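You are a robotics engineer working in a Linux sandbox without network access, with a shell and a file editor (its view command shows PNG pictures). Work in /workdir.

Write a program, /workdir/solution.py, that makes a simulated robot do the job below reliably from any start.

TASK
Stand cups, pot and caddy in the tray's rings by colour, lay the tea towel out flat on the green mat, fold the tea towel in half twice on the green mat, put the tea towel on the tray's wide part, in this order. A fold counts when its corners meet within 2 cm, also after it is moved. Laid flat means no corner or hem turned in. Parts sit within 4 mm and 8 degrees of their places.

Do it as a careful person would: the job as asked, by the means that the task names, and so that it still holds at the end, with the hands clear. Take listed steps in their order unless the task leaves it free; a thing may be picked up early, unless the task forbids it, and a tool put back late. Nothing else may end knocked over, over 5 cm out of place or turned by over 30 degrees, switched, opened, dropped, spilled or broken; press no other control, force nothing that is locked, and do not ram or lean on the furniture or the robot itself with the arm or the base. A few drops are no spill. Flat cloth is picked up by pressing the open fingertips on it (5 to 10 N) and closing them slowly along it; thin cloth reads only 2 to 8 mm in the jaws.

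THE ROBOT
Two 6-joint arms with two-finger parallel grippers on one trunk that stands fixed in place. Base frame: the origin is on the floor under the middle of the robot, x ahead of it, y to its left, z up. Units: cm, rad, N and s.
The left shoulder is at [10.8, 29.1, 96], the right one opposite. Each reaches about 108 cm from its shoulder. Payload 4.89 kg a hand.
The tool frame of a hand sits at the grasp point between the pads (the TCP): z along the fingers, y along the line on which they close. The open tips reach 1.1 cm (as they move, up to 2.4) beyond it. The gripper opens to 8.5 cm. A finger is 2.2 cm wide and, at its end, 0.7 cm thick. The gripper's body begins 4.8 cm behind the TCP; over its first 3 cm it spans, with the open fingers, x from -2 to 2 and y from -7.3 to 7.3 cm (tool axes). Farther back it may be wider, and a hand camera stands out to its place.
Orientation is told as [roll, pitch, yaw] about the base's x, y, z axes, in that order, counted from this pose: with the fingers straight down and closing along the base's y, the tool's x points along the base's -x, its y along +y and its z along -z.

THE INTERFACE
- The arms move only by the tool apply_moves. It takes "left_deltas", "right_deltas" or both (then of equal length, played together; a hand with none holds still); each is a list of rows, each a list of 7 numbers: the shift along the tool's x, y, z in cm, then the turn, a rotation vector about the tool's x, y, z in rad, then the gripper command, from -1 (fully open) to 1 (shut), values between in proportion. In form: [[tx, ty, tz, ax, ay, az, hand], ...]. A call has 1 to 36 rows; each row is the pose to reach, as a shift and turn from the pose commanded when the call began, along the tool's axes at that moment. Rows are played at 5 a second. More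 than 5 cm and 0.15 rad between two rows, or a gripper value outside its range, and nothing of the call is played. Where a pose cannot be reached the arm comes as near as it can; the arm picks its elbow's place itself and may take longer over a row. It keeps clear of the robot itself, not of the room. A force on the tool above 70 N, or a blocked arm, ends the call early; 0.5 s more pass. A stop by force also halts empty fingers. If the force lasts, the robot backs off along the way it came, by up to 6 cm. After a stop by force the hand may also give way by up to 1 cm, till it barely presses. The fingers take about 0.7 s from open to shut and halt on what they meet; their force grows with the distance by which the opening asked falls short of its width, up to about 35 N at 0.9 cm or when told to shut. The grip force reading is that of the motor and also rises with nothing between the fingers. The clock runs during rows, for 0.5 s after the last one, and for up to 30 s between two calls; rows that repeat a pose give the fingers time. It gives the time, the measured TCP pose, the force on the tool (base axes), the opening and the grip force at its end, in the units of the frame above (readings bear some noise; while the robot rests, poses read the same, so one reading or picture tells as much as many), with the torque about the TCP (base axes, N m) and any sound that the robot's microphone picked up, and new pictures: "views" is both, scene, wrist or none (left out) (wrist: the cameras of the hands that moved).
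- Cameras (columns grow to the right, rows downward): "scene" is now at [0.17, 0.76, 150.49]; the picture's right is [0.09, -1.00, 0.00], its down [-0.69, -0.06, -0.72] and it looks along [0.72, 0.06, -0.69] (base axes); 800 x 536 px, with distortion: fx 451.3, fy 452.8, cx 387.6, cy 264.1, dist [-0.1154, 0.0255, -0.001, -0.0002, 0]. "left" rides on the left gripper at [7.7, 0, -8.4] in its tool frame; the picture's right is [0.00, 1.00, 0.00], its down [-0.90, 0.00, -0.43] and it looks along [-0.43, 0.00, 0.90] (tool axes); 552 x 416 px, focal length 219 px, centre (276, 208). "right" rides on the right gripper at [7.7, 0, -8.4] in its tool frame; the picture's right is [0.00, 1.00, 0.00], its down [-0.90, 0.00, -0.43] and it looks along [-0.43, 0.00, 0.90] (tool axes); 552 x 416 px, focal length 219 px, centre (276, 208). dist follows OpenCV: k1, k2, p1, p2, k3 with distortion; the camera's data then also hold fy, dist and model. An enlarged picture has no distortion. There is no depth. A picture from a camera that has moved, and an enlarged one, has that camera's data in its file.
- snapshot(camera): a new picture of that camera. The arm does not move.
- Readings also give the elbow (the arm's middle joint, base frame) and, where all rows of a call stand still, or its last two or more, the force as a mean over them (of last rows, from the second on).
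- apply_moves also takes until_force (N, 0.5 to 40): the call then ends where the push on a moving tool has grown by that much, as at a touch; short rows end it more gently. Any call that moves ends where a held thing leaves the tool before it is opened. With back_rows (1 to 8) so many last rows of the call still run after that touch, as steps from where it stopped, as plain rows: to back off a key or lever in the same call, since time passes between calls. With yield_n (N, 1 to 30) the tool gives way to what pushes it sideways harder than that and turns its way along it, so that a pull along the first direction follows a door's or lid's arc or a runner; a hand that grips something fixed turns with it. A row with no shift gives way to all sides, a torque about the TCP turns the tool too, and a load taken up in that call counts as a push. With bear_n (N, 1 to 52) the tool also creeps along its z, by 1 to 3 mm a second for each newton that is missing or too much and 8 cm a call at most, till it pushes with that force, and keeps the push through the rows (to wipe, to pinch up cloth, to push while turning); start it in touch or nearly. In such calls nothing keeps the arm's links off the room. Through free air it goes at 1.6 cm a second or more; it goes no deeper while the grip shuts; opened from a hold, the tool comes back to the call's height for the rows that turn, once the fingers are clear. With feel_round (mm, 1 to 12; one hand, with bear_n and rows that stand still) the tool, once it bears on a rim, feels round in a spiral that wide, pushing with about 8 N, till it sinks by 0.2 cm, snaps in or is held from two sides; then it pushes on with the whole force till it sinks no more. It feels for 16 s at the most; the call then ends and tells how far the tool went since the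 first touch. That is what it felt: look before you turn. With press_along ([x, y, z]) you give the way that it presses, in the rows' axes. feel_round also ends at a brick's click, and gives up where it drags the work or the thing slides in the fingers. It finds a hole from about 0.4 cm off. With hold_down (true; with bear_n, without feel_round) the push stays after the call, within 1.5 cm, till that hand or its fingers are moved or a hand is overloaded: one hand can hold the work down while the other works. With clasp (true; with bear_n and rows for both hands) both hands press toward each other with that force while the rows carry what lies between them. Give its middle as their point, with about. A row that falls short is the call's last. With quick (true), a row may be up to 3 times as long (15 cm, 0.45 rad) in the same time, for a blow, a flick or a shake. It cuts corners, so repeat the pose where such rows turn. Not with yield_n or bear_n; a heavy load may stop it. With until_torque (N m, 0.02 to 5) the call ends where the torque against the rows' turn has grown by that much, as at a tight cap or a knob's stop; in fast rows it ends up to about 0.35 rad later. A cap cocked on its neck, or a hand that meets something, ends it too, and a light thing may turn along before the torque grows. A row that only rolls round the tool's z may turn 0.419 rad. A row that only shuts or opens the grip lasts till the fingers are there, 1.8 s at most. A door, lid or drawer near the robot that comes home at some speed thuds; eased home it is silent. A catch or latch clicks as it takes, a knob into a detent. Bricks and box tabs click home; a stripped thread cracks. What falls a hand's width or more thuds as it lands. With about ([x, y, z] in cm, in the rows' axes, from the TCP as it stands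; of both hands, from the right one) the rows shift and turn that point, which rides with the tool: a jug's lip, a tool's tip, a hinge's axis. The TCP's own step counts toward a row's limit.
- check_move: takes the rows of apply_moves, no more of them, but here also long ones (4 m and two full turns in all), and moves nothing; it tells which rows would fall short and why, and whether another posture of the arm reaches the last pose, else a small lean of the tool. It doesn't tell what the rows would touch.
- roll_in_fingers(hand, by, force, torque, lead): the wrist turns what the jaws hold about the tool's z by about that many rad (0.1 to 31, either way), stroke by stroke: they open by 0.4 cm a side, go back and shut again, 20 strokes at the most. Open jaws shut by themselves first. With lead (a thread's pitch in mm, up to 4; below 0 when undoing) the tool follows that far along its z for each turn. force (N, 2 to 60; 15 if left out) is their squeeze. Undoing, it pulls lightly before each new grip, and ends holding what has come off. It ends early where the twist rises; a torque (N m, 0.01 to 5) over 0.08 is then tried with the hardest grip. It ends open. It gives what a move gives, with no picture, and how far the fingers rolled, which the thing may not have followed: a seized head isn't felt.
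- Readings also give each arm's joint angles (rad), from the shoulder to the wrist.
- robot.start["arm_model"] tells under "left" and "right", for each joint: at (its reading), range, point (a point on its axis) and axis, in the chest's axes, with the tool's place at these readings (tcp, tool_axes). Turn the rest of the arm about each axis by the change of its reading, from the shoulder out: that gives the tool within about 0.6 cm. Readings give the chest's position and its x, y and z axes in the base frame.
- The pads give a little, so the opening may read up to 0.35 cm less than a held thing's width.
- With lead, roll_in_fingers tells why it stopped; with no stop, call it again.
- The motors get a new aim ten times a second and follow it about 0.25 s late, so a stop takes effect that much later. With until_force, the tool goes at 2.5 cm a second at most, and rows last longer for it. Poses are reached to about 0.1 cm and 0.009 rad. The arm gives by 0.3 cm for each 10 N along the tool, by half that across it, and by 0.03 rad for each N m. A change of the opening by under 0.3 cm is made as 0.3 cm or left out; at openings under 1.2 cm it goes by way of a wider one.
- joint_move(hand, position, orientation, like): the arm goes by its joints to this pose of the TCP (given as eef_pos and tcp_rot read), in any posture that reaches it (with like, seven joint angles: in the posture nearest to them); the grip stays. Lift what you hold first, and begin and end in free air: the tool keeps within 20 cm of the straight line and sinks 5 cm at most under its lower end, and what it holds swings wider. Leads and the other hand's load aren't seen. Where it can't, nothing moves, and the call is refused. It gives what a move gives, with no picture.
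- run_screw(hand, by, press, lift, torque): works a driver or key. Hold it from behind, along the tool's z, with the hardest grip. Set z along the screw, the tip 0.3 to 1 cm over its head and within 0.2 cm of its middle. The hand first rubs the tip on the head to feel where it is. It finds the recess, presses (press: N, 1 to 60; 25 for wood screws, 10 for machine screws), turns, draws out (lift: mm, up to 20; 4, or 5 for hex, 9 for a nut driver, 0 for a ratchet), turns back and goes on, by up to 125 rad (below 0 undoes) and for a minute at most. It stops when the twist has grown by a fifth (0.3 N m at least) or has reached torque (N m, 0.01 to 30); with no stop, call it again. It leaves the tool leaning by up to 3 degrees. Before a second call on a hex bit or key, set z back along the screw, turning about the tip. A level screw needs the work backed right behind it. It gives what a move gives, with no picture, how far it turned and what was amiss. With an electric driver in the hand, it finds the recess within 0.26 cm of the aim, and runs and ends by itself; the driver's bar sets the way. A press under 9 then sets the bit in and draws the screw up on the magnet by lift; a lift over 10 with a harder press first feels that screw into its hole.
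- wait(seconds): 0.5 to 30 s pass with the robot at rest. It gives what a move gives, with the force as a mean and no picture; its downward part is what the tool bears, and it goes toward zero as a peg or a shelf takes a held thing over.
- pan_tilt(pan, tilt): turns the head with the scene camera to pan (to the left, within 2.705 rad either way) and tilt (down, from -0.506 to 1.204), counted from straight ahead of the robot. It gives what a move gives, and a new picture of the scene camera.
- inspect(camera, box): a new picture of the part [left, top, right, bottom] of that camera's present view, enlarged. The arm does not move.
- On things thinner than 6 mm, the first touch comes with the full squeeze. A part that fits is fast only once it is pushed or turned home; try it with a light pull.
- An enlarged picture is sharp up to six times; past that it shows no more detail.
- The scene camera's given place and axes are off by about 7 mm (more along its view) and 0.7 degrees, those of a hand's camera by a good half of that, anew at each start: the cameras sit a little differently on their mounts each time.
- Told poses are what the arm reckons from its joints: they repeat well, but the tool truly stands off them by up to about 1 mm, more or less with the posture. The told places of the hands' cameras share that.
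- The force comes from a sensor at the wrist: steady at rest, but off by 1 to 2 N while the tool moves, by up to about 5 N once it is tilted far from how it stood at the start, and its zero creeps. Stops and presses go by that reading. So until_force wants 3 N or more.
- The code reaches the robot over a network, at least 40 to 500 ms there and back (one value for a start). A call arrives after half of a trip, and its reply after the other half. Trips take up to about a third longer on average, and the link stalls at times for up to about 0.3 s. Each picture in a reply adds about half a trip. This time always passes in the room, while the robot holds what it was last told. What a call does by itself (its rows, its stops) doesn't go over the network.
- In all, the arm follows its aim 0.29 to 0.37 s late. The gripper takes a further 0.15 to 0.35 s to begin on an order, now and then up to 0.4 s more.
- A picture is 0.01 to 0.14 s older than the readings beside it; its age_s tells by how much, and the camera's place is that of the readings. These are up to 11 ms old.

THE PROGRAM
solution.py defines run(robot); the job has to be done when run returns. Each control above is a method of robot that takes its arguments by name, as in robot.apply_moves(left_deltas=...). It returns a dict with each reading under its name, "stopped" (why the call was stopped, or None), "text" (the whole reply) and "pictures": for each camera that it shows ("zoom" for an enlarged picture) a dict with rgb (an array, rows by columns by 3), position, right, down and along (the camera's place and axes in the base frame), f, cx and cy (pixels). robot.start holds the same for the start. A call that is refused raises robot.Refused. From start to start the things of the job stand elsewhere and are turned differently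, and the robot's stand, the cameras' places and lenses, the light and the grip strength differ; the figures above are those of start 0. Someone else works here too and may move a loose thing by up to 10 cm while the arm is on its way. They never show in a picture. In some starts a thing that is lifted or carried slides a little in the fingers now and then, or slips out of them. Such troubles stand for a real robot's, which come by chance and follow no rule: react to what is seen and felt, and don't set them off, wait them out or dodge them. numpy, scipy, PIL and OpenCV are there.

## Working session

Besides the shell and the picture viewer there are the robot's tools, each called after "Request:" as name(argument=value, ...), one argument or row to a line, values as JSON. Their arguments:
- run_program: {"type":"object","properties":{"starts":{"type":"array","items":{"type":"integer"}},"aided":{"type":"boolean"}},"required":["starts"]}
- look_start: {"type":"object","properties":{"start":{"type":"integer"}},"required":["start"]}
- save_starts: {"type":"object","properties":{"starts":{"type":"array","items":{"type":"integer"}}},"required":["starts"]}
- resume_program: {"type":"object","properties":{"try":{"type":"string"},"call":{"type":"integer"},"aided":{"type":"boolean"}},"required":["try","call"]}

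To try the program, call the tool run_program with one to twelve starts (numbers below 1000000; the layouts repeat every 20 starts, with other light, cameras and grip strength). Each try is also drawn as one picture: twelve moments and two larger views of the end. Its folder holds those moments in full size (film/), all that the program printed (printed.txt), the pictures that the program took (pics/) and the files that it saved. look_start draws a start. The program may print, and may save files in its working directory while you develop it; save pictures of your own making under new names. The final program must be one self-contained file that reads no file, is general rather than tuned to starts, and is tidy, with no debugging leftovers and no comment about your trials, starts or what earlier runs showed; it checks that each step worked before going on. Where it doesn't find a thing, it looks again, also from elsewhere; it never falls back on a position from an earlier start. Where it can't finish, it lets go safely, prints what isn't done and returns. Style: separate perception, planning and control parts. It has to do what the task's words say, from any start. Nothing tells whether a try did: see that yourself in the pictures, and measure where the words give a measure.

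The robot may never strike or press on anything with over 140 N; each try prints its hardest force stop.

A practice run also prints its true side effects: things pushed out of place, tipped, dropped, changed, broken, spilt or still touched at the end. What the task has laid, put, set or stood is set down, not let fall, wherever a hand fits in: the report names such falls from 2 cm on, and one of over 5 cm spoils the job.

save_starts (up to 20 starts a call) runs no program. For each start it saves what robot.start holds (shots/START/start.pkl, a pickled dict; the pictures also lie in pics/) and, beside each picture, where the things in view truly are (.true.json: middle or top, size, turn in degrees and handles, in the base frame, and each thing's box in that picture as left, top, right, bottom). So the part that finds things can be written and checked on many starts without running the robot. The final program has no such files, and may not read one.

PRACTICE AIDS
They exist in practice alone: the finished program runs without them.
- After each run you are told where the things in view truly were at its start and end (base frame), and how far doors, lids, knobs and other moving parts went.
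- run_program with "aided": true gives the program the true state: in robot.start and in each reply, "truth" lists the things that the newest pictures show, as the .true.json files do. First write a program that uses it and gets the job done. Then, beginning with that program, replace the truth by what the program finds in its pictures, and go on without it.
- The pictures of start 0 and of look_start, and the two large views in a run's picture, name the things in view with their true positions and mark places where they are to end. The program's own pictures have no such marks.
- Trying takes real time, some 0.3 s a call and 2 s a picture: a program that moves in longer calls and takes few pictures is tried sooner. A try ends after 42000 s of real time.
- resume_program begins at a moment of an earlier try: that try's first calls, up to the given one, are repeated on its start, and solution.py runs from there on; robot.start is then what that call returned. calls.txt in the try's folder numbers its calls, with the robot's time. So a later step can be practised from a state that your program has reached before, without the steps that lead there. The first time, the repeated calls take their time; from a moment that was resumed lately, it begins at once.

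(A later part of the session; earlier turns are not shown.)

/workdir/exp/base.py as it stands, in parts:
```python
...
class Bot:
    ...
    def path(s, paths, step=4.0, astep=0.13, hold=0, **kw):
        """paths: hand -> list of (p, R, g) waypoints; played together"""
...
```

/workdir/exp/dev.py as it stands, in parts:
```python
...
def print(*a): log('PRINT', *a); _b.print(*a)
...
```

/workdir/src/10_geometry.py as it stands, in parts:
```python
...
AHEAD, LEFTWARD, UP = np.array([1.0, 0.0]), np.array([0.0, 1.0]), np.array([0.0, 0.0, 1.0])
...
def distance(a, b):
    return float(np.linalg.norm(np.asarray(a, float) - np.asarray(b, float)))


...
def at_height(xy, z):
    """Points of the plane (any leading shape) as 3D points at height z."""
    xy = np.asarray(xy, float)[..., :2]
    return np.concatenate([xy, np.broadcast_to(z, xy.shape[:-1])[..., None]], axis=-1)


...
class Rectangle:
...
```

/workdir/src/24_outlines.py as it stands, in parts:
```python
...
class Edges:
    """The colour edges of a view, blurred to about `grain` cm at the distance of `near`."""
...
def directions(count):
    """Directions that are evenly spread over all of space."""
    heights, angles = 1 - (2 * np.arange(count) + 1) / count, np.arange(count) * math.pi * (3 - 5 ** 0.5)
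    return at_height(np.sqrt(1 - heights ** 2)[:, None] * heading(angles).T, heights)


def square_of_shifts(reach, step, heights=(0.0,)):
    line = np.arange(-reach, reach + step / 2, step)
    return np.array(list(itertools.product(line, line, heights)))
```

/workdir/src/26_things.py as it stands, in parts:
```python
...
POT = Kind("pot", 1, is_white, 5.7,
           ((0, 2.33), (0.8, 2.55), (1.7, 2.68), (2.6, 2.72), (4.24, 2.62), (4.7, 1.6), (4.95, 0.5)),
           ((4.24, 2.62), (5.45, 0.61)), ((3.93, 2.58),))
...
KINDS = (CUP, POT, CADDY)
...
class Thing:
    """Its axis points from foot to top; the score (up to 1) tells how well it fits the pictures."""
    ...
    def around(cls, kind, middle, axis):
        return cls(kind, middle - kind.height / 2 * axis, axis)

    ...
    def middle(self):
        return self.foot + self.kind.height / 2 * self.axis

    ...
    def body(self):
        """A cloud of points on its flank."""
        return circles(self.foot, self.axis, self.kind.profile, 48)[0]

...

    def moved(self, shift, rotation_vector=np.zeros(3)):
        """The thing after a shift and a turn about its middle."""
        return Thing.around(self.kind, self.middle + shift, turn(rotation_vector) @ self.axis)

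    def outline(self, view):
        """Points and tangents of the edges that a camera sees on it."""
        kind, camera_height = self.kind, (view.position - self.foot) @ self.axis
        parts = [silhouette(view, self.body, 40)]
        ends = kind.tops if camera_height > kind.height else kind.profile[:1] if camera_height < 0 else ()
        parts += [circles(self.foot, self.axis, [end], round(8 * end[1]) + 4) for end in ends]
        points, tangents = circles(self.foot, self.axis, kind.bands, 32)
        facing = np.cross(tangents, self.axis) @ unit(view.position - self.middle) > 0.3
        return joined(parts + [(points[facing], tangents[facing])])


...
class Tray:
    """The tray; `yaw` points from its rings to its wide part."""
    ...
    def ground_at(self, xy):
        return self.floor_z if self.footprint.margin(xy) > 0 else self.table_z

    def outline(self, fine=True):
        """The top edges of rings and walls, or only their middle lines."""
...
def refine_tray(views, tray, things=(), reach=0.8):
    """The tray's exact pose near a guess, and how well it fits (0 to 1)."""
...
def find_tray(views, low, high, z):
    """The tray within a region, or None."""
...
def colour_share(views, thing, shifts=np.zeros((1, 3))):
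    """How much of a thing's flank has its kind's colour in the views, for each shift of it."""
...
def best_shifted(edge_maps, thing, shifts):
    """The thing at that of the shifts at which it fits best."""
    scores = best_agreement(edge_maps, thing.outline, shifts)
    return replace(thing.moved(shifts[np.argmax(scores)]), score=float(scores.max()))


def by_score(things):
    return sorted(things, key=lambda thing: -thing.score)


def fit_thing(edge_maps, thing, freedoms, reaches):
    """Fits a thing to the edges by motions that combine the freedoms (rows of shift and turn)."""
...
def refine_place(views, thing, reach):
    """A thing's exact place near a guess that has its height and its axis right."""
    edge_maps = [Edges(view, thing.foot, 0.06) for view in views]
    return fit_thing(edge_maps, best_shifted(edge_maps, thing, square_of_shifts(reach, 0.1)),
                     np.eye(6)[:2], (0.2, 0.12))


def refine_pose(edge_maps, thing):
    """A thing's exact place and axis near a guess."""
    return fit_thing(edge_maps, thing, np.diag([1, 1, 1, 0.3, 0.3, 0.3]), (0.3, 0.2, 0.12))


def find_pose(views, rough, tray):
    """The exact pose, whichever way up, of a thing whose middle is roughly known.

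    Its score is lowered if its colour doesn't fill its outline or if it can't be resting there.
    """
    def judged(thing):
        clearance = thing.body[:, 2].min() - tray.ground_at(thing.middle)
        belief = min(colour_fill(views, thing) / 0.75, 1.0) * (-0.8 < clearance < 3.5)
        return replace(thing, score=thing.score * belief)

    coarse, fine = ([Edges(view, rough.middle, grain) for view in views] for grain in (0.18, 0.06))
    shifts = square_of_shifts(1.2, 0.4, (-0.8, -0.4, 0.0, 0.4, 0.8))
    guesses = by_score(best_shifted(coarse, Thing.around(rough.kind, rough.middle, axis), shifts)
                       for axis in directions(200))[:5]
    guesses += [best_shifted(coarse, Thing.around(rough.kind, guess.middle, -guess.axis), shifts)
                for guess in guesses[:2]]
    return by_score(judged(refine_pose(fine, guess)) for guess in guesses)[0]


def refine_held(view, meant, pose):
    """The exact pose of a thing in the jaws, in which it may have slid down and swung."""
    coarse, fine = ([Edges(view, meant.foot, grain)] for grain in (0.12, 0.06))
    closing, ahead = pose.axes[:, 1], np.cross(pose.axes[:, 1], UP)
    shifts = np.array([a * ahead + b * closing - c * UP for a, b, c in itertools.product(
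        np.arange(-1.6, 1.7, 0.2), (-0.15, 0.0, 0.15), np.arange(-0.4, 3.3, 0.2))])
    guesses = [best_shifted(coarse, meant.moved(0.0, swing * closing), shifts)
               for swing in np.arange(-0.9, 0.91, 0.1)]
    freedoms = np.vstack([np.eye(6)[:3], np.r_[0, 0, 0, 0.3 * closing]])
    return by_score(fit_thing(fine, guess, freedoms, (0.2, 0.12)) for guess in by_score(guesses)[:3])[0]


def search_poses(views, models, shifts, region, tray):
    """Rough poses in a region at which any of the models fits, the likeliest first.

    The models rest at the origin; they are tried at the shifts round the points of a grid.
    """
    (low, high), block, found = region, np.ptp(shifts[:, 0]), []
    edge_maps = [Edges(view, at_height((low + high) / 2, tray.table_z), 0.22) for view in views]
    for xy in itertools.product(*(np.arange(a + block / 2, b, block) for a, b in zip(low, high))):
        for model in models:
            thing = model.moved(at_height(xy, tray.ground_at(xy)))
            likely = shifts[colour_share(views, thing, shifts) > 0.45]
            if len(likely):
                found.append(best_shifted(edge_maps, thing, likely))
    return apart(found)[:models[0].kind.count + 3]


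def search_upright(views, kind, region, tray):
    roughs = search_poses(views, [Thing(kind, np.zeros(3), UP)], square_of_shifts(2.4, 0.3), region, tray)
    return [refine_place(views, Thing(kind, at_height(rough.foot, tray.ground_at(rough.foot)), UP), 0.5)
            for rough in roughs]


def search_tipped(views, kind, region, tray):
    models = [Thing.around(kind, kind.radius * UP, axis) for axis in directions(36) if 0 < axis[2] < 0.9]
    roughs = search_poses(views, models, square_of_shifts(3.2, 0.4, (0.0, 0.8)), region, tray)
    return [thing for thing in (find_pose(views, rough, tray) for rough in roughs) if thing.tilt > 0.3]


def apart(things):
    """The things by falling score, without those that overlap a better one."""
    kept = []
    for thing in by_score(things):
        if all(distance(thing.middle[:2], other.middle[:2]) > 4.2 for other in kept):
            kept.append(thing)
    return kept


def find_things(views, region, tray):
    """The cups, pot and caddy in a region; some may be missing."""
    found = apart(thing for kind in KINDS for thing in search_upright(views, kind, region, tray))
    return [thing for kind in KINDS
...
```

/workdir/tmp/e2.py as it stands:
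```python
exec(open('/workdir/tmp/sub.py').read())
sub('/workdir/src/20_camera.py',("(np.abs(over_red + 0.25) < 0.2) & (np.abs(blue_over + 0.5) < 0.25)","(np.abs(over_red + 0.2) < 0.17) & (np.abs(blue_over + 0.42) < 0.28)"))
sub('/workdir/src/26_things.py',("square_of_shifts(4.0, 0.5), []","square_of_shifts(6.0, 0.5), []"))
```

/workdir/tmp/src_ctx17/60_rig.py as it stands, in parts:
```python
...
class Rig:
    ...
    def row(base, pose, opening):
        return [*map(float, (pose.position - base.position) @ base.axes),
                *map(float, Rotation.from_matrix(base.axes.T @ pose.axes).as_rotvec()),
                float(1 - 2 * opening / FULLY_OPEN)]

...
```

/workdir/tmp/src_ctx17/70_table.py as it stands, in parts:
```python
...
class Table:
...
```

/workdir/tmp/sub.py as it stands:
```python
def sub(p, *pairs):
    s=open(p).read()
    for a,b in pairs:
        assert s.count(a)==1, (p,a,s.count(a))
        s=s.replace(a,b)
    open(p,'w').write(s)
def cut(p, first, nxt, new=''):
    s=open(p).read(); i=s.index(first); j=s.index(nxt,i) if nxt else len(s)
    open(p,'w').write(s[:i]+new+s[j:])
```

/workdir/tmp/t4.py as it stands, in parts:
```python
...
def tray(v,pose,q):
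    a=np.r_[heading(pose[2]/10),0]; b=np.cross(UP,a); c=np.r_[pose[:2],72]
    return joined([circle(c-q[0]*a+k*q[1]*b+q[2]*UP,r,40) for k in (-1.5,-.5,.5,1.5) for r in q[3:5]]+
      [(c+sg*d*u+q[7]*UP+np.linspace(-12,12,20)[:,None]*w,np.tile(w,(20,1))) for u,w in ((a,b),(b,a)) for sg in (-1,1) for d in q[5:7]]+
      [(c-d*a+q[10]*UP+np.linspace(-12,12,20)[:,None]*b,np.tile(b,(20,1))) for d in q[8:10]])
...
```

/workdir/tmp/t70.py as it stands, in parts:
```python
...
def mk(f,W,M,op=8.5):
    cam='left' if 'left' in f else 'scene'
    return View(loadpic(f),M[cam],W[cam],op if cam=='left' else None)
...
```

```bash
cd /workdir; for k in cup pot caddy; do echo $k; grep -h "refine_thing $k" runs/041*/log.txt runs/038*/log.txt | awk -F'] ' '{split($2,a," "); z=a[length(a)]; split($3,b," "); if (z>73.5) print b[1]}' | sort -n | tr '\n' ' ' | cut -c1-400; echo; done; grep -n "refine_thing\|PRINT" runs/041_start79/log.txt | head -20; sed -n '/refine_thing cup/,$p' runs/041_start79/log.txt | sed -n 22,50p | cut -c1-200
```

```text
cup
0.43 0.48 0.52 0.53 0.53 0.56 0.56 0.56 0.56 0.57 0.57 0.57 0.58 0.58 0.58 0.58 0.58 0.59 0.59 0.59 0.59 0.6 0.6 0.6 0.61 0.61 0.61 0.62 0.62 0.62 0.63 0.63 0.63 0.63 0.63 0.63 0.63 0.63 0.64 0.64 0.64 0.64 0.64 0.65 0.65 0.65 0.65 0.65 0.65 0.66 0.66 0.66 0.66 0.66 0.66 0.66 0.66 0.67 0.67 0.68 0.68 0.68 0.68 0.69 0.69 0.69 0.69 0.69 0.7 0.7 0.71 0.71 0.71 0.71 0.71 0.71 0.71 0.72 0.74 0.74 0.74 

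pot
0.47 0.5 0.58 0.6 0.61 0.62 0.63 0.63 0.64 0.65 0.65 0.69 0.69 0.69 0.7 0.71 0.71 0.71 0.71 0.71 0.71 0.72 0.72 0.72 0.74 0.74 0.74 0.75 0.75 0.76 0.76 0.76 0.76 0.77 0.77 0.77 0.78 0.8 0.81 0.81 0.82 0.83 0.83 0.87 

caddy
0.4 0.4 0.45 0.45 0.53 0.54 0.55 0.55 0.59 0.59 0.6 0.6 0.61 0.61 0.62 0.63 0.63 0.63 0.64 0.64 0.65 0.65 0.65 0.65 0.67 0.67 0.68 0.68 0.68 0.68 0.68 0.69 0.69 0.71 0.72 0.73 0.74 0.77 0.83 0.86 0.87 0.87 0.88 0.9 

41:   > refine_thing cup [65.01 13.04 72.05] from [65.01 13.1  72.05] 0.87 err [ 0.21 -0.06  0.05] tilt 0
47:   > refine_thing cup [78.84 25.19 79.24] from [78.84 25.26 79.23] 0.56 err [ 0.24 -0.11  0.04] tilt 0
51:   > refine_thing cup [78.79 25.28 74.54] from [78.79 25.35 74.55] 0.58 err [ 0.19 -0.12  0.04] tilt 0
59:   > refine_thing cup [86.4  15.34 72.05] from [86.5  15.33 72.05] 0.87 err [ 0.1  -0.16  0.05] tilt 0
65:   > refine_thing cup [77.68 31.56 77.86] from [78.39 32.07 79.2 ] 0.43 err [-1.42  0.56  2.66] tilt 36
69:   > refine_thing cup [78.24 32.24 73.73] from [78.19 32.2  75.03] 0.63 err [-0.66  1.04  2.13] tilt 42
75:   > refine_thing cup [78.41 31.92 74.79] from [78.32 31.86 75.82] 0.48 err [-0.69  1.22  2.09] tilt 51
84:   > refine_thing pot [58.36 20.74 72.05] from [58.4  20.83 72.05] 0.73 err [ 0.16 -0.06  0.05] tilt 0
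90:   > refine_thing pot [78.15 38.36 79.1 ] from [78.11 38.33 79.15] 0.76 err [ 0.15 -0.14  0.1 ] tilt 1
94:   > refine_thing pot [78.34 37.28 74.55] from [78.31 37.26 74.65] 0.76 err [ 0.14 -0.22  0.05] tilt 0
102:   > refine_thing caddy [78.54 15.67 72.05] from [78.57 15.65 72.05] 0.93 err [ 0.14 -0.03  0.05] tilt 0
108:   > refine_thing caddy [77.71 44.21 79.14] from [77.67 44.19 79.28] 0.69 err [ 0.11 -0.09  0.04] tilt 0
112:   > refine_thing caddy [77.74 44.23 74.55] from [77.67 44.18 74.69] 0.74 err [ 0.14 -0.07  0.05] tilt 0
126:PRINT Looking again: no cup was found within reach.
136:PRINT Looking again: no cup was found within reach.
146:PRINT Looking again: no cup was found within reach.
156:PRINT Looking again: no cup was found within reach.
166:PRINT Looking again: no cup was found within reach.
176:PRINT Looking again: no cup was found within reach.
186:PRINT Looking again: no cup was found within reach.
 44 real  127 t  93.4 n6 l [86.33, 15.27, 83.06] [ 0.   0.  -0.8] F[-0.4, -0.3, -1.4] w5.56 g16.5 
 45 real  132 t  96.7 n9 l [78.4, 32.07, 83.05] [-0.    0.   -0.96] F[0.1, -0.5, -0.8] w5.52 g17.7 
 46 pic left towel [[57.5, 51.0, 72.1], [55.3, 44.6, 72.1], [70.4, 27.6, 74.8], [69.5, 28.8, 73.2]] 0.22 79.8
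   > refine_thing cup [77.68 31.56 77.86] from [78.39 32.07 79.2 ] 0.43 err [-1.42  0.56  2.66] tilt 36
   > refine_tray (array([88.13, 36.11]), np.float64(0.95), 'err [ 0.23 -0.19] -0.2')
 47 real  137 t  99.2 n6 l [78.16, 32.19, 78.88] [ 0.01 -0.   -0.97] F[-6.3, 3.7, 12.6] w5.44 g15.6 
 48 pic left towel [[57.5, 51.0, 72.1], [55.3, 44.6, 72.1], [70.4, 27.6, 74.8], [69.5, 28.8, 73.2]] 0.22 79.8
   > refine_thing cup [78.24 32.24 73.73] from [78.19 32.2  75.03] 0.63 err [-0.66  1.04  2.13] tilt 42
   > refine_tray (array([88.24, 36.02]), np.float64(0.95), 'err [ 0.24 -0.18] -0.2')
 49 real  141 t 101.3 n15 l [78.31, 32.0, 78.92] [ 0.    0.   -0.96] F[0.0, 2.9, 2.2] w5.44 g15.6 stopped in row 5 (left hand): the force on the tool changed by as much
 50 real  155 t 110.3 n2 l [78.04, 32.39, 78.31] [-0.01 -0.02 -0.94] F[0.2, 0.6, 0.2] w5.44 g15.9 stopped in row 2 (left hand): it sank and bears again, or is held from
 51 real  157 t 111.4 n1 l [78.33, 31.86, 79.67] [-0.    0.   -0.96] F[0.4, 0.8, -0.9] w5.44 g15.6 
 52 pic left towel [[57.5, 51.0, 72.1], [55.3, 44.6, 72.1], [70.4, 27.6, 74.8], [69.5, 28.8, 73.2]] 0.22 79.8
   > refine_thing cup [78.41 31.92 74.79] from [78.32 31.86 75.82] 0.48 err [-0.69  1.22  2.09] tilt 51
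   > refine_tray (array([88.45, 35.72]), np.float64(0.96), 'err [ 0.25 -0.18] -0.7')
 53 real  162 t 114.3 n23 l [78.43, 31.75, 78.73] [-0.    0.   -0.96] F[0.4, -0.1, 1.1] w5.44 g16.1 stopped in row 9 (left hand): the force on the tool changed by as much
 54 real  179 t 124.0 n2 l [77.9, 32.14, 76.69] [-0.01 -0.02 -0.96] F[0.1, 0.5, 1.4] w5.44 g15.6 stopped in row 2 (left hand): it sank and bears again, or is held from
 55 real  181 t 125.5 n1 l [77.9, 32.14, 76.7] [-0.01 -0.02 -0.96] F[-0.1, -0.2, 1.1] w6.28 g0.1 
 56 real  183 t 127.5 n6 l [77.89, 32.14, 83.29] [-0.01 -0.02 -0.96] F[0.0, -0.2, -0.1] w6.28 g0.1 
   > plan_carry (np.float64(0.9656888888888888), Grasp(yaw=np.float64(-0.9599999999999982), lean=np.float64(-2.220446049250313e-16), lift=0.0), Grasp(yaw=np.float64(-0.9599999999999982), lean=np.float
 57 real  186 t 130.4 n7 l [58.34, 20.82, 83.09] [-0.   -0.   -0.96] F[0.9, 0.0, 0.9] w7.08 g0.0 
 58 pic left towel [[57.5, 51.0, 72.1], [55.3, 44.6, 72.1], [70.4, 27.6, 74.8], [69.5, 28.8, 73.2]] 0.22 79.8
   > refine_thing pot [58.36 20.74 72.05] from [58.4  20.83 72.05] 0.73 err [ 0.16 -0.06  0.05] tilt 0
 59 real  192 t 135.2 n18 l [58.43, 20.75, 75.95] [ 0.    0.   -0.96] F[0.3, 0.1, 0.7] w7.08 g0.1 
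 60 real  194 t 137.3 n1 l [58.42, 20.75, 75.95] [ 0.    0.   -0.96] F[0.3, 0.5, 0.6] w5.36 g17.7 
 61 real  197 t 139.4 n6 l [58.39, 20.76, 83.12] [ 0.    0.01 -0.96] F[0.6, -0.4, -1.2] w5.36 g17.3 
 62 real  201 t 142.4 n11 l [78.09, 38.34, 83.0] [ 0.   -0.01 -0.96] F[-0.3, -0.5, -1.0] w5.36 g17.6 
 63 pic left towel [[57.5, 51.0, 72.1], [55.3, 44.6, 72.1], [70.4, 27.6, 74.8], [69.5, 28.8, 73.2]] 0.22 79.8
   > refine_thing pot [78.15 38.36 79.1 ] from [78.11 38.33 79.15] 0.76 err [ 0.15 -0.14  0.1 ] tilt 1
```

```bash
cd /workdir; sed -n 40,60p src/74_towel.py; grep -n "def stripe_spots" -A14 src/30_towel.py; sed -n 1,50p src/44_pinches.py; cat src/47_tow.py; sed -n 95,164p src/76_folds.py
```

```text
    rig.park(HANDS)
    view = rig.look("scene")
    seen = {"left": stripe_spots(view, *table.tray_side, table.z + 2.0),
            "right": stripe_spots(view, *table.other_side, table.z + 2.0)}
    hand = "right" if len(seen["right"]) > 2 * len(seen["left"]) + 10 else "left"
    middle = seen[hand].mean(axis=0) if len(seen[hand]) > 3 else np.mean(table.tray_side, axis=0)
    for standoff in (46.0, 30.0):
        rig.go(hand, rig.arms[hand].viewpoint(at_height(middle, table.z), standoff, 0.0, -0.2))
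        spots = stripe_spots(rig.look(hand), middle - 30, middle + 30, table.z + 1.0, 0.25)
        if len(spots) < 40:
            raise Trouble("the towel was not found")
        middle = spots[SIDE[hand] * (spots[:, 1] - np.median(spots[:, 1])) >= 0].mean(axis=0)
    pinch = plan_fetch(rig.arms, hand, spots, tea_set.obstacles_for(None), misses)
    if pinch is None:
        raise Trouble("the fingers cannot get at the towel")
    misses.places.append(pinch.spot)
    take_cloth(rig, {hand: pinch}, table.clear_z)
    draw_out(rig, table, hand, pinch)


def spread_out(rig, table, pinches, way):
18:def stripe_spots(view, low, high, z, spacing=2.0):
19-    """Places at height z in a region where the towel's blue stripes are seen."""
20-    top = TopView(view, low, high, z, 0.25)
21-    stripes = thin_blue(top.rgb, top.seen, top.cell)
22-    spots = top.grid[stripes & heaviest_patch(closed(stripes, 12), stripes)]
23-    return spacing * np.unique(np.rint(spots / spacing), axis=0)
24-
25-
26-def stripes_end(spots, outward):
27-    """Where the stripes of a heap end on one side, and the way that they run there."""
28-    near_end = spots[spots @ outward > (spots @ outward).max() - 5.0]
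29-    gaps = (near_end[:, None] - near_end).reshape(-1, 2)
30-    gaps = gaps[np.linalg.norm(gaps, axis=1) < 3.0]
31-    way = np.linalg.eigh(gaps.T @ gaps + 0.1 * len(gaps) * np.outer(outward, outward))[1][:, 1]
32-    way = way * np.sign(way @ outward)


# ======================================================================================
# Planning: where to pinch the towel
# ======================================================================================

SIDE = {"left": 1, "right": -1}
TRAIL = {hand: unit([0.35, side]) for hand, side in SIDE.items()}  # from a hand to the tail it lays
PARTED, PINCH_OPENING, WIDE_OPENING = 2.8, 3.5, 8.0  # to let cloth go, pinch it and slide it
LEANS = sorted(np.arange(-0.7, 0.71, 0.05), key=abs)


@dataclass
class Pinch:
    """Open fingertips set down at a spot; the ridge that they raise has the hand's yaw."""
    arm: Arm
    spot: np.ndarray
    ridge: np.ndarray
    opening: float
    pose: Pose

    def at(self, xy, z, turned=0.0, lean=(0.0, 0.0)):
        """The pose that has the shut fingertips at another place."""
        return self.arm.placing(SHUT_TIP, at_height(xy, z), self.pose.yaw + turned, np.array(lean))


def fingertips_on(spot, z, yaw, lean, opening):
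    """The pose with both open fingertips at height z. For that it leans about its closing line."""
    tips = at_height(spot, z + FINGER_HALF_WIDTH * abs(math.sin(lean)))
    return Pose.placing(tip_reach(opening) * UP, tips, yaw, lean * heading(yaw))


def can_set_down(arm, pose):
    return arm.reaches(pose) and arm.reaches(pose.shifted(4.0 * UP))


def plan_pinch(arm, spot, ridge, z, opening, later_ridge=None):
    """The handiest way to set both fingertips down astride a ridge, or None; and its cost.

    With a later ridge, the hand may face either way, and has room to be turned to that.
    """
    half_turns = (0,) if later_ridge is None else (0, -1, 1, -2, 2)
    turned = 0.0 if later_ridge is None else turn_between(ridge, later_ridge)
    best = (None, math.inf)
    for half_turn, lean in itertools.product(half_turns, LEANS):
        yaw = angle_of(ridge) + half_turn * math.pi
        cost = 2 * lean ** 2 + 0.3 * (half_turn % 2) + 0.03 * abs(yaw)
        if cost < best[1] and abs(yaw + turned) < arm.roll_limit - 0.7:
            pose = fingertips_on(spot, z, yaw, lean, opening)
            if can_set_down(arm, pose):


# ======================================================================================
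# Planning: towing the folded towel into the tray. It stays low, since hanging would fan it out.
# ======================================================================================

TIPS_TO_MIDDLE, TOW_HEIGHT = 7.4, 2.0


class Tow:
    """The left hand's way with the packet's closed end, over the tray's rim and along its wide part.

    The packet comes in from the mat's side or, if the wide part points ahead, from the near side.
    A frame of the packet has its x toward the open end.
    """

    def __init__(self, arms, tray, edge_x, farthest_x):
        self.arms, self.edge_x, self.farthest_x = arms, edge_x, farthest_x
        place = tray.wide_part
        self.way = place.along * np.sign(place.along @ (AHEAD + LEFTWARD))
        self.goal = np.array([*(place.centre + 0.4 * heading(tray.yaw)), angle_of(self.way) - math.pi])
        self.from_near_side = self.way[0] > self.way[1]
        self.first_x = distance(self.frame_before_tray(0.0)[:2], self.goal[:2]) - TIPS_TO_MIDDLE
        for swing in np.arange(0.0, 0.41, 0.05):
            self.grip = FaceGrip(tray.table_z, 0.0, swing, -1, self.goal)
            if self.from_near_side or all(self.suits(self.grip.pose(x, 3.0, pitch, 0.0))
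                                          for x, pitch in ((self.first_x, 0.9), (-8.0, 1.55))):
                break

    def frame_before_tray(self, aside):
        """A frame on the table that is clear of the tray and in reach of both hands; on the way in,
        or that far to the right of it."""
        abreast = self.goal[:2] - aside * left_of(self.way)
        if self.from_near_side:
            run = np.clip((abreast[0] - self.edge_x - 10.5) / self.way[0], 24.0, 28.0)
        else:
            run = np.clip((abreast[1] + 3.0) / self.way[1], 29.0, 46.0)
        return np.array([*(abreast - run * self.way), self.goal[2]])

    def suits(self, pose):
        wrist_x = pose.place_of(-24.0 * UP)[0]
        return self.arms["left"].reaches(pose) and wrist_x < self.farthest_x - 6.0

    def station(self, grip, x, height, best_pitch):
        """A station with shut jaws, and the pitch nearest to the best that arm and room allow."""
        for pitch in sorted(np.arange(0.9, 2.4, 0.05), key=lambda pitch: abs(pitch - best_pitch)):
            if self.suits(grip.pose(x, height, pitch, 0.0)):
                return x, height, pitch, 0.0
        raise Trouble("the tray's wide part is out of reach")

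    def lining_up(self, held_y):
        """Both hands' paths that slide the packet from the table's edge to the way in."""
        pivot = (self.edge_x + 16.0, held_y)
        frames = [np.array([self.edge_x - 1.4 + TIPS_TO_MIDDLE, held_y, 0.0]),
                  *np.linspace((*pivot, 0.0), (*pivot, self.goal[2]), 9),
                  *map(self.frame_before_tray, (22.0, 11.0, 0.0) if self.from_near_side else (0.0,))]
        grips = [replace(self.grip, frame=frame) for frame in frames]
        holding = [grip.pose(*self.station(grip, -TIPS_TO_MIDDLE, TOW_HEIGHT, 1.1)) for grip in grips]
        arm = self.arms["right"]
        for slant in np.arange(0.5, 1.0, 0.1):
            pressing = [fingertips_on(4.5 * AHEAD, self.grip.table_z + 0.3, math.pi / 2,
                                      slant * left_of(heading(frame[2])) @ arm.outward(frame),
                                      WIDE_OPENING).taken_along(frame) for frame in frames]
            if all(can_set_down(arm, pose) for pose in pressing):
                return {"left": holding, "right": pressing}
        raise Trouble("the place before the tray is out of reach")

    def towing(self):
        """Stations from before the tray, over its rim, to where the packet lies in the middle."""
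        return [self.station(self.grip, *station) for station in (
            (self.first_x - 0.5, 3.0, 1.1), (min(18.6, self.first_x - 1.5), 5.5, 1.2), (11.6, 5.5, 1.3),
            (6.6, 2.6, 1.55), (-3.4, 2.1, 1.55), (-6.0, TOW_HEIGHT, 1.55))]

    def letting_go(self):
        """Stations that open the jaws and wipe the held flap down with the trailing finger."""
        x, _, pitch, _ = self.towing()[-1]
        opened = self.station(self.grip, x - PARTED, 3.0, pitch)[2]
        last = self.station(self.grip, x - PARTED - 3.2, 3.0, 1.9)[2]
        shut, parted = np.array([x, TOW_HEIGHT, pitch, 0.0]), np.array([x, 2.6, opened, PARTED])
        trailing = [*(shut + share * (parted - shut) for share in (0.47, 0.47, 0.47, 0.65, 0.85, 1.0)),
                    *np.linspace(parted, (x - 2.6, 2.6, last, PARTED), 9),
                    *np.linspace((x - 2.9, 2.3, last, PARTED), (x - 3.4, 1.5, last, PARTED), 4)]
        return [(x - opening * math.sin(pitch), height - opening * math.cos(pitch), pitch, opening)
                for x, height, pitch, opening in trailing]
        raise Trouble("the towel's corners do not meet after the second fold")
    return packet


# ======================================================================================
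# The job: putting the folded towel on the tray
# ======================================================================================

def sight_tray(rig, table, tea_set):
    """Looks with the head whether the tray still stands where it did, and notes it if not."""
    view = rig.look("scene", at_height(tea_set.tray.footprint.corners(8.0), table.z))
    if refine_tray([view], tea_set.tray, tea_set.things)[1] < 0.35:
        tea_set.tray = find_tray([view], *table.tray_side, table.z) or tea_set.tray


def grip_closed_end(rig, table, packet, swing):
    """Turns and slides the packet till its closed end hangs over the table's edge, and takes that
    end by its faces. A pinch would raise a pleat and let the layers shift. Returns the grip."""
    middle, angle = packet.quadrangle.point(0, 0), packet.quadrangle.bearing - math.pi
    goal_x = table.edge_x - PACKET_OVERHANG + TOWEL_LENGTH / 4
    for _ in range(5):
        if abs(middle[0] - goal_x) > 0.7 or abs(angle) > 0.06:
            stroke = plan_packet_overhang(rig.arms["left"], middle, angle, table.edge_x, table.z + 0.3)
            slide_cloth(rig, {"left": stroke}, WIDE_OPENING, table.clear_z)
        else:
            grip = FaceGrip(table.z, middle[1], swing, -1)
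            approach = hem_approach(table.edge_x, PACKET_OVERHANG, 1.9, 0.33)
            if take_hem(rig, {"left": grip}, approach, table.clear_z):
                return grip
        packet = look_at_mat(rig, table)
        if packet.area < 0.1 * TOWEL_AREA or abs(packet.quadrangle.breadths[0] - TOWEL_WIDTH / 2) > 1.5:
            break
        angle = packet.quadrangle.heading
        middle = packet.quadrangle.point(1, 0) - TOWEL_LENGTH / 4 * heading(angle)
    raise Trouble("the folded towel could not be gripped")


def look_at_wide_part(rig, tray):
    place = tray.wide_part
    rig.preset(["left"], FULLY_OPEN)
    rig.go("left", rig.arms["left"].viewpoint(at_height(place.centre, tray.floor_z), 38.0))
    return TowelView(rig.look("left", at_height(place.corners(2.0), tray.floor_z)), place,
                     tray.floor_z + 0.2, is_brownish)


def put_on_tray(rig, table, tea_set, packet):
    rig.park(HANDS)
    sight_tray(rig, table, tea_set)
    tow = Tow(rig.arms, tea_set.tray, table.edge_x, table.farthest_x)
    held_y = grip_closed_end(rig, table, packet, tow.grip.swing).lane
    slide_held_cloth(rig, tow.lining_up(held_y), table.clear_z)
    carry_cloth(rig, grip_paths({"left": tow.grip}, tow.towing()), 1.2)
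    work_jaws(rig, {"left": tow.grip}, tow.letting_go())
    release_cloth(rig, ["left"], table.clear_z)
    if not look_at_wide_part(rig, tea_set.tray).is_folded_to(TOWEL_LENGTH / 2, TOWEL_WIDTH / 2, 1.3):
        raise Trouble("the towel does not lie folded on the tray")


def fold_onto_tray(rig, table, tea_set):
    """Spreads, folds and moves the towel; begins anew if a fold or the move goes wrong."""
    for _ in range(8):
        flat = lay_flat(rig, table, tea_set)
        try:
            packet = fold_second(rig, table, fold_first(rig, table, flat))
            put_on_tray(rig, table, tea_set, packet)
            return
        except Trouble as trouble:
            print(f"Beginning anew with the towel: {trouble}.")
            free_hands(rig, table)
    raise Trouble("the towel could not be folded and put on the tray")
```

```bash
cd /workdir; python3 - <<'E'
exec(open('tmp/sub.py').read())
# ---- perception
p='src/26_things.py'
sub(p,("""    def moved(self, shift, rotation_vector=np.zeros(3)):
""","""    def lifted_to(self, z):
        \"\"\"The thing with its lowest point at height z.\"\"\"
        return self.moved((z - self.body[:, 2].min()) * UP)

    def moved(self, shift, rotation_vector=np.zeros(3)):
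"""))
cut(p,"def refine_held(","def search_poses(",'''def refine_held(view, meant, closing):
    """The exact pose of a thing in the jaws. It may have slid down, and swung about their line."""
    def best_of(edge_maps, guesses, ways, *steps):
        shifts = np.array(list(itertools.product(*steps))) @ ways
        return by_score(best_shifted(edge_maps, guess, shifts) for guess in guesses)

    coarse, fine = ([Edges(view, meant.foot, grain)] for grain in (0.12, 0.06))
    ways = np.array([closing, UP, np.cross(closing, UP)])
    freedoms = np.block([[ways, np.zeros((3, 3))], [np.zeros(3), 0.3 * closing]])
    guess = best_of(fine, [meant], ways[:2], np.arange(-0.4, 0.41, 0.1), np.arange(-2.6, 0.61, 0.1))[0]
    slid = fit_thing(fine, guess, freedoms[:2], (0.2, 0.12))
    guesses = best_of(coarse, [meant.moved(0.0, swing * closing) for swing in np.arange(-1.0, 1.01, 0.1)],
                      ways[1:], np.arange(-3.6, 0.61, 0.2), np.arange(-2.0, 2.01, 0.2))
    swung = by_score(fit_thing(fine, guess, freedoms, (0.2, 0.12)) for guess in guesses[:3])[0]
    return swung if swung.score > slid.score + 0.15 else slid


''')
cut(p,"def search_poses(",None,'''def search_poses(views, models, shifts, region, tray):
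    """Rough poses in a region at which any of the models fits, the likeliest first.

    The models rest at the origin; they are tried at the shifts round the points of a grid.
    """
    (low, high), block, found = region, np.ptp(shifts[:, 0]), []
    edge_maps = [Edges(view, at_height((low + high) / 2, tray.table_z), 0.22) for view in views]
    for xy in itertools.product(*(np.arange(a + block / 2, b, block) for a, b in zip(low, high))):
        for model in models:
            thing = model.moved(at_height(xy, tray.ground_at(xy)))
            likely = shifts[colour_share(views, thing, shifts) > 0.45]
            if len(likely):
                found.append(best_shifted(edge_maps, thing, likely))
    return apart(found)[:models[0].kind.count + 4]


def apart(things):
    """The things by falling score, without those that overlap a better one."""
    kept = []
    for thing in by_score(things):
        if all(distance(thing.middle[:2], other.middle[:2]) > 4.2 for other in kept):
            kept.append(thing)
    return kept


def settled(views, thing, tray):
    """The thing exactly upright on the ground, unless the views show that it leans."""
    upright = refine_place(views, Thing(thing.kind, at_height(thing.middle, tray.ground_at(thing.middle)), UP), 0.5)
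    leaning = refine_pose([Edges(view, thing.middle, 0.06) for view in views], thing)
    return leaning if leaning.tilt > 0.13 and leaning.score > upright.score + 0.04 else upright


def find_standing(views, region, tray):
    """The cups, pot and caddy that are plainly seen standing in a region."""
    found = apart(settled(views, rough, tray) for kind in KINDS for rough in search_poses(
        views, [Thing(kind, np.zeros(3), UP)], square_of_shifts(2.4, 0.3), region, tray))
    return [thing for kind in KINDS
            for thing in [other for other in found if other.kind is kind and other.score > 0.52][:kind.count]]


def find_likely(views, kind, region, tray, known):
    """Poses, whichever way up, at which a missing thing may be; the likeliest first."""
    models = [Thing.around(kind, kind.radius * UP, axis) for axis in directions(36) if axis[2] > 0]
    roughs = search_poses(views, models, square_of_shifts(3.2, 0.4, (0.0, 0.8)), region, tray)
    found = apart(known + [find_pose(views, rough, tray) for rough in apart(known + roughs) if rough not in known])
    return [thing for thing in found if thing not in known and thing.score > 0.3]
''')
E
cat > tmp/t85.py <<'E'
# standing search on saved first and second surveys
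ns=open('/workdir/tmp/t70.py').read().split("if __name__")[0]; exec(ns)
def desc(t): return f"{t.kind.name} {t.foot[:2]} {math.degrees(t.tilt):.0f} {t.score:.2f}"
C=pickle.load(open('/workdir/tmp/calibs.pkl','rb'))
for c in C[int(sys.argv[1])::2]:
    table=Table(c['z'],Rectangle(**c['mat'])); rest=c['rest']; tray=Tray(**c['tray'])
    zs=[i for i,f in enumerate(rest) if 'zoom' in f and 'left' in rest[i+1] and 'left' in rest[i+2]][:2] if len(rest)>3 else []
    for i in zs:
        views=[mk(f,c['W'],c['M']) for f in rest[i:i+3]]
        tr,fit=refine_tray(views,tray); tray=tr if fit>0.45 else find_tray(views,*table.tray_side,table.z)
        t0=time.time(); ths=find_standing(views,table.tray_side,tray); out=[]
        for t in ths:
            l=refine_pose([Edges(v,t.middle,0.06) for v in views],t); out.append(desc(t)+f" ({math.degrees(l.tilt):.0f} {l.score-t.score:+.2f})")
        print(c['fo'][-2:],len(ths),'%.0fs'%(time.time()-t0),' | '.join(out),flush=True)
E
sed -i "s/if 'zoom' in f and 'left' in rest\[i+1\]/if i+2<len(rest) and 'zoom' in f and 'left' in rest[i+1]/" tmp/t85.py
export OMP_NUM_THREADS=1; python3 tmp/t85.py 0 > tmp/o0.txt 2>&1 & python3 tmp/t85.py 1 > tmp/o1.txt 2>&1; wait; cat tmp/o0.txt tmp/o1.txt | sed 's/\[[^]]*\]//g'
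```

```text
22 3 7s cup  0 0.82 (0 +0.00) | cup  0 0.73 (0 +0.01) | caddy  0 0.86 (1 +0.00)
22 4 7s cup  0 0.84 (1 -0.00) | cup  0 0.76 (0 +0.01) | pot  0 0.78 (0 +0.00) | caddy  0 0.78 (0 -0.01)
24 3 7s cup  0 0.78 (1 +0.00) | cup  0 0.74 (2 +0.03) | caddy  0 0.86 (1 -0.00)
24 4 7s cup  0 0.79 (1 -0.01) | cup  0 0.75 (1 -0.01) | pot  0 0.56 (0 -0.01) | caddy  0 0.87 (1 -0.01)
29 4 7s cup  0 0.75 (0 -0.01) | cup  0 0.72 (1 -0.00) | pot  0 0.72 (2 +0.00) | caddy  0 0.83 (1 -0.00)
29 3 7s cup  0 0.73 (3 +0.00) | pot  0 0.57 (0 +0.01) | caddy  0 0.84 (1 -0.00)
35 4 7s cup  0 0.81 (0 -0.00) | cup  0 0.73 (1 +0.01) | pot  0 0.58 (0 -0.00) | caddy  0 0.86 (0 +0.00)
35 3 7s cup  0 0.87 (0 -0.00) | cup  0 0.73 (0 +0.02) | caddy  0 0.85 (1 +0.01)
47 4 7s cup  0 0.82 (0 +0.01) | cup  0 0.78 (0 +0.01) | pot  0 0.75 (0 +0.02) | caddy  0 0.85 (1 -0.00)
47 4 7s cup  0 0.86 (0 +0.01) | cup  0 0.80 (0 +0.01) | pot  0 0.79 (1 +0.00) | caddy  0 0.78 (1 +0.00)
53 3 7s cup  0 0.80 (0 +0.00) | cup  0 0.76 (1 +0.00) | caddy  0 0.90 (1 +0.00)
53 3 7s cup  0 0.90 (0 +0.00) | cup  0 0.76 (1 -0.01) | caddy  0 0.86 (0 +0.00)
60 4 7s cup  0 0.83 (1 -0.00) | cup  0 0.77 (0 +0.00) | pot  0 0.58 (0 +0.00) | caddy  0 0.87 (0 +0.00)
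60 3 7s cup  0 0.81 (0 -0.01) | cup  0 0.79 (0 +0.01) | pot  0 0.53 (0 +0.01)
62 3 7s cup  0 0.80 (2 +0.02) | cup  0 0.71 (0 -0.01) | caddy  0 0.88 (1 -0.01)
62 3 7s cup  0 0.78 (0 +0.00) | cup  0 0.76 (1 +0.03) | caddy  0 0.85 (1 -0.00)
64 4 7s cup  0 0.82 (1 +0.00) | cup  0 0.78 (3 -0.00) | pot  0 0.56 (1 +0.04) | caddy  0 0.89 (0 -0.00)
64 4 7s cup  0 0.78 (1 -0.00) | cup  0 0.71 (1 +0.01) | pot  0 0.78 (1 +0.01) | caddy  0 0.91 (1 -0.00)
66 4 7s cup  0 0.83 (0 -0.00) | cup  0 0.80 (0 +0.01) | pot  0 0.63 (1 +0.02) | caddy  0 0.85 (1 -0.00)
66 4 7s cup  0 0.86 (3 +0.02) | cup  0 0.82 (1 +0.00) | pot  0 0.74 (0 -0.00) | caddy  0 0.77 (2 +0.01)
68 4 7s cup  0 0.78 (2 -0.00) | cup  0 0.77 (1 -0.00) | pot  0 0.67 (0 -0.03) | caddy  0 0.84 (1 -0.00)
68 4 7s cup  0 0.84 (1 +0.01) | cup  0 0.75 (2 +0.05) | pot  0 0.75 (1 +0.01) | caddy  0 0.77 (1 +0.00)
70 4 7s cup  0 0.79 (0 +0.02) | cup  0 0.75 (0 +0.02) | pot  0 0.61 (0 +0.05) | caddy  0 0.85 (1 -0.00)
70 4 7s cup  0 0.78 (1 +0.00) | cup  0 0.76 (1 +0.01) | pot  0 0.65 (1 +0.06) | caddy  0 0.86 (1 +0.00)
23 4 7s cup  0 0.84 (0 +0.00) | cup  0 0.78 (2 +0.02) | pot  0 0.58 (0 +0.01) | caddy  0 0.87 (1 +0.01)
23 4 7s cup  0 0.75 (2 +0.00) | cup  0 0.65 (2 -0.06) | pot  0 0.70 (0 +0.01) | caddy  0 0.71 (1 +0.00)
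26 3 7s cup  0 0.83 (0 +0.02) | cup  0 0.80 (1 +0.01) | caddy  0 0.85 (1 -0.00)
26 3 7s cup  0 0.91 (0 +0.01) | cup  0 0.81 (1 -0.00) | caddy  0 0.84 (0 -0.01)
32 4 7s cup  0 0.82 (0 -0.00) | cup  0 0.81 (0 +0.00) | pot  0 0.66 (1 +0.01) | caddy  0 0.86 (1 -0.00)
32 4 7s cup  0 0.81 (1 +0.00) | cup  0 0.79 (0 +0.01) | pot  0 0.60 (1 +0.03) | caddy  0 0.73 (2 +0.00)
37 4 7s cup  0 0.82 (1 +0.00) | cup  0 0.75 (0 +0.01) | pot  0 0.68 (0 +0.03) | caddy  0 0.85 (1 +0.00)
37 4 7s cup  0 0.85 (0 +0.00) | cup  0 0.70 (1 +0.01) | pot  0 0.60 (1 -0.02) | caddy  0 0.58 (4 -0.02)
51 4 7s cup  0 0.85 (1 +0.01) | cup  0 0.75 (0 -0.01) | pot  0 0.57 (0 +0.01) | caddy  0 0.81 (1 +0.00)
51 4 7s cup  0 0.87 (0 -0.00) | cup  0 0.82 (0 -0.01) | pot  0 0.57 (0 +0.01) | caddy  0 0.85 (1 +0.00)
56 4 7s cup  0 0.83 (1 +0.01) | cup  0 0.80 (3 +0.00) | pot  0 0.56 (1 +0.02) | caddy  0 0.84 (1 +0.00)
56 2 6s pot  0 0.71 (2 +0.02) | caddy  0 0.72 (3 +0.01)
61 4 7s cup  0 0.81 (1 -0.00) | cup  0 0.80 (0 +0.00) | pot  0 0.53 (1 +0.03) | caddy  0 0.86 (1 -0.00)
61 4 7s cup  0 0.84 (1 +0.00) | cup  0 0.76 (0 +0.01) | pot  0 0.74 (1 +0.01) | caddy  0 0.80 (2 -0.01)
63 4 7s cup  0 0.77 (3 +0.02) | cup  0 0.76 (1 -0.02) | pot  0 0.56 (0 +0.03) | caddy  0 0.89 (1 -0.00)
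63 4 7s cup  0 0.76 (0 +0.00) | cup  0 0.63 (1 +0.00) | pot  0 0.74 (3 +0.05) | caddy  0 0.74 (2 +0.01)
65 4 7s cup  0 0.80 (0 -0.01) | cup  0 0.74 (3 +0.02) | pot  0 0.58 (0 +0.02) | caddy  0 0.86 (1 +0.00)
65 3 7s cup  0 0.86 (0 +0.02) | cup  0 0.84 (0 -0.01) | caddy  0 0.85 (0 -0.00)
67 4 7s cup  0 0.80 (0 -0.01) | cup  0 0.66 (1 -0.00) | pot  0 0.66 (2 +0.02) | caddy  0 0.85 (1 -0.01)
67 4 7s cup  0 0.80 (1 -0.00) | cup  0 0.78 (0 +0.01) | pot  0 0.74 (0 +0.01) | caddy  0 0.76 (1 +0.01)
69 4 7s cup  0 0.78 (0 +0.01) | cup  0 0.77 (2 +0.01) | pot  0 0.73 (0 +0.03) | caddy  0 0.82 (1 -0.00)
69 4 7s cup  0 0.84 (0 -0.00) | cup  0 0.84 (0 -0.00) | pot  0 0.68 (1 +0.03) | caddy  0 0.79 (2 +0.01)
71 4 7s cup  0 0.85 (0 +0.01) | cup  0 0.82 (0 +0.01) | pot  0 0.56 (0 +0.02) | caddy  0 0.83 (1 +0.01)
71 4 7s cup  0 0.81 (0 +0.01) | cup  0 0.80 (1 +0.01) | pot  0 0.60 (0 +0.02) | caddy  0 0.88 (0 +0.00)
```

```bash
cd /workdir; cat > tmp/t86.py <<'E'
ns=open('/workdir/tmp/t70.py').read().split("if __name__")[0]; exec(ns)
C=pickle.load(open('/workdir/tmp/calibs.pkl','rb'))
src=open('/workdir/src/26_things.py').read(); i=src.index("    def outline(self, view)"); j=src.index("@dataclass\nclass Tray")
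import textwrap
def setf(th):
    d={}; exec(textwrap.dedent(src[i:j]).replace('> 0.3','> %s'%th),globals(),d); Thing.outline=d['outline']
A=replace(POT,profile=POT.profile[:5],bands=()); B=replace(POT,bands=()); R=[]
for c in C[int(sys.argv[1])::2]:
    table=Table(c['z'],Rectangle(**c['mat'])); rest=c['rest']; tray=Tray(**c['tray'])
    zs=[i for i,f in enumerate(rest) if i+2<len(rest) and 'zoom' in f and 'left' in rest[i+1] and 'left' in rest[i+2]][:2]
    for k in zs:
        views=[mk(f,c['W'],c['M']) for f in rest[k:k+3]]
        r=search_poses(views,[Thing(A,np.zeros(3),UP)],square_of_shifts(2.4,0.3),table.tray_side,tray)
        t=by_score(refine_place(views,x,0.5) for x in r)[0]; row=[]
        for K,th in ((A,.3),(B,.3),(POT,.3),(POT,.6),(POT,.75)):
            setf(th); row.append(refine_place(views,Thing(K,t.foot,UP),0.3).score)
        R.append(row)
R=np.array(R); print(np.sort(R,axis=0)[:8]); print(R.mean(0))
E
export OMP_NUM_THREADS=1; python3 tmp/t86.py 0 > tmp/o0.txt 2>&1 & python3 tmp/t86.py 1 > tmp/o1.txt 2>&1; wait; cat tmp/o0.txt tmp/o1.txt
```

```text
[[0.36 0.36 0.34 0.35 0.36]
 [0.47 0.47 0.43 0.46 0.47]
 [0.49 0.49 0.47 0.48 0.49]
 [0.51 0.51 0.48 0.51 0.51]
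 [0.52 0.52 0.49 0.51 0.52]
 [0.53 0.53 0.49 0.53 0.53]
 [0.55 0.55 0.5  0.55 0.55]
 [0.56 0.56 0.53 0.55 0.56]]
[0.64 0.64 0.6  0.63 0.64]
[[0.42 0.42 0.38 0.41 0.42]
 [0.46 0.46 0.46 0.46 0.46]
 [0.49 0.49 0.48 0.49 0.49]
 [0.54 0.54 0.53 0.54 0.54]
 [0.58 0.58 0.56 0.57 0.58]
 [0.59 0.59 0.56 0.59 0.59]
 [0.6  0.6  0.57 0.59 0.6 ]
 [0.61 0.61 0.57 0.6  0.61]]
[0.64 0.64 0.61 0.63 0.64]
```

```bash
cd /workdir; python3 - <<'E'
exec(open('tmp/sub.py').read())
p='src/26_things.py'
sub(p,("self.middle) > 0.3\n","self.middle) > 0.6\n"))
cut(p,"def settled(",None,'''def settled(views, thing, tray):
    """The thing exactly upright on the ground, unless the views plainly show that it leans."""
    foot = at_height(thing.middle, tray.ground_at(thing.middle))
    upright = refine_place(views, Thing(thing.kind, foot, UP), 0.8)
    leans = thing.tilt > 0.13 and thing.score > upright.score + 0.1 * min(thing.tilt, 1.2)
    return thing if leans else upright


def find_standing(views, region, tray):
    """The cups, pot and caddy that are plainly seen standing in a region."""
    roughs = [rough for kind in KINDS for rough in search_poses(
        views, [Thing(kind, np.zeros(3), UP)], square_of_shifts(2.4, 0.3), region, tray)]
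    found = apart(settled(views, refine_pose([Edges(view, rough.middle, 0.06) for view in views], rough),
                          tray) for rough in roughs)
    found = [thing for thing in found if thing.score > 0.52 and thing.tilt < 0.3]
    return [thing for kind in KINDS
            for thing in [other for other in found if other.kind is kind][:kind.count]]


def find_likely(views, kind, region, tray, known):
    """Poses, whichever way up, in which a missing thing may be; the likeliest first."""
    models = [Thing.around(kind, kind.radius * UP, axis) for axis in (UP, *directions(36)[2:18])]
    roughs = search_poses(views, models, square_of_shifts(3.2, 0.4, (0.0, 0.8)), region, tray)
    found = [find_pose(views, rough, tray) for rough in roughs if not rough.overlaps(known)]
    return [thing for thing in apart(found) if thing.score > 0.3 and not thing.overlaps(known)]
''')
sub(p,("""        if all(distance(thing.middle[:2], other.middle[:2]) > 4.2 for other in kept):
""","""        if not thing.overlaps(kept):
"""),("""    def lifted_to(self, z):""","""    def overlaps(self, others):
        return any(distance(self.middle[:2], other.middle[:2]) < 4.2 for other in others)

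    def lifted_to(self, z):"""),
("""    return by_score(judged(refine_pose(fine, guess)) for guess in guesses)[0]
""","""    return judged(settled(views, by_score(judged(refine_pose(fine, guess)) for guess in guesses)[0], tray))
"""))
E
cat > tmp/t85.py <<'E'
# standing search + doubtful path on saved first and second surveys
ns=open('/workdir/tmp/t70.py').read().split("if __name__")[0]; exec(ns)
def desc(t): return f"{t.kind.name} {np.round(t.middle,1)} {math.degrees(t.tilt):.0f} {t.score:.2f}"
C=pickle.load(open('/workdir/tmp/calibs.pkl','rb'))
for c in C[int(sys.argv[1])::2]:
    table=Table(c['z'],Rectangle(**c['mat'])); rest=c['rest']; tray=Tray(**c['tray'])
    zs=[i for i,f in enumerate(rest) if i+2<len(rest) and 'zoom' in f and 'left' in rest[i+1] and 'left' in rest[i+2]][:2]
    for i in zs:
        views=[mk(f,c['W'],c['M']) for f in rest[i:i+3]]
        tr,fit=refine_tray(views,tray); tray=tr if fit>0.45 else find_tray(views,*table.tray_side,table.z)
        ths=find_standing(views,table.tray_side,tray)
        for t in ths:
            if t.tilt>0: print(c['fo'][-2:],'LEANS',desc(t))
        for k in KINDS:
            if sum(t.kind is k for t in ths)<k.count:
                print(c['fo'][-2:],os.path.basename(rest[i]),len(ths),' | '.join(desc(t) for t in find_likely(views,k,table.tray_side,tray,ths)),flush=True)
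E
export OMP_NUM_THREADS=1; python3 tmp/t85.py 0 > tmp/o0.txt 2>&1 & python3 tmp/t85.py 1 > tmp/o1.txt 2>&1; wait; cat tmp/o0.txt tmp/o1.txt
```

```text
22 029_zoom.png 3 pot [59.1 22.7 74.9] 0 0.46 | pot [72.1 56.5 76.3] 97 0.36 | pot [71.8 35.2 76.5] 83 0.34
29 046_zoom.png 3 cup [69.4 28.2 74.8] 83 0.57 | cup [100.2  13.3  75.9] 101 0.52
53 042_zoom.png 3 pot [58.2 22.2 74.9] 0 0.51 | pot [67.9 56.9 75.9] 93 0.41 | pot [65.4 35.5 74.8] 116 0.39
60 047_zoom.png 3 caddy [101.5  31.8  74.9] 91 0.77
62 028_zoom.png 3 pot [71.  56.8 76.1] 94 0.42 | pot [106.8  57.5  75.1] 43 0.40 | pot [78.4 59.3 74.8] 66 0.40 | pot [67.5 44.3 74. ] 97 0.36
62 037_zoom.png 3 pot [59.2 22.7 74.9] 0 0.51 | pot [66.7 57.  76.4] 58 0.47 | pot [97.4 57.4 75.2] 59 0.39 | pot [76.8 27.4 74.8] 116 0.37
26 029_zoom.png 3 pot [77.4 51.7 76.4] 81 0.53 | pot [73.  52.  75.8] 99 0.52 | pot [60.4 14.9 74.8] 0 0.47 | pot [105.9  52.6  74.9] 150 0.40
26 045_zoom.png 3 pot [60.4 14.9 74.8] 0 0.48 | pot [77.4 52.1 75.8] 79 0.48
56 150_zoom.png 2 cup [98.8  8.9 74.1] 89 0.49 | cup [90.9  8.7 75.1] 81 0.38
65 084_zoom.png 3 pot [66.1 52.  75.9] 95 0.48 | pot [72.  53.1 74.8] 60 0.43 | pot [95.4 52.7 74.7] 131 0.38 | pot [81.6 45.7 74.9] 127 0.34
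```

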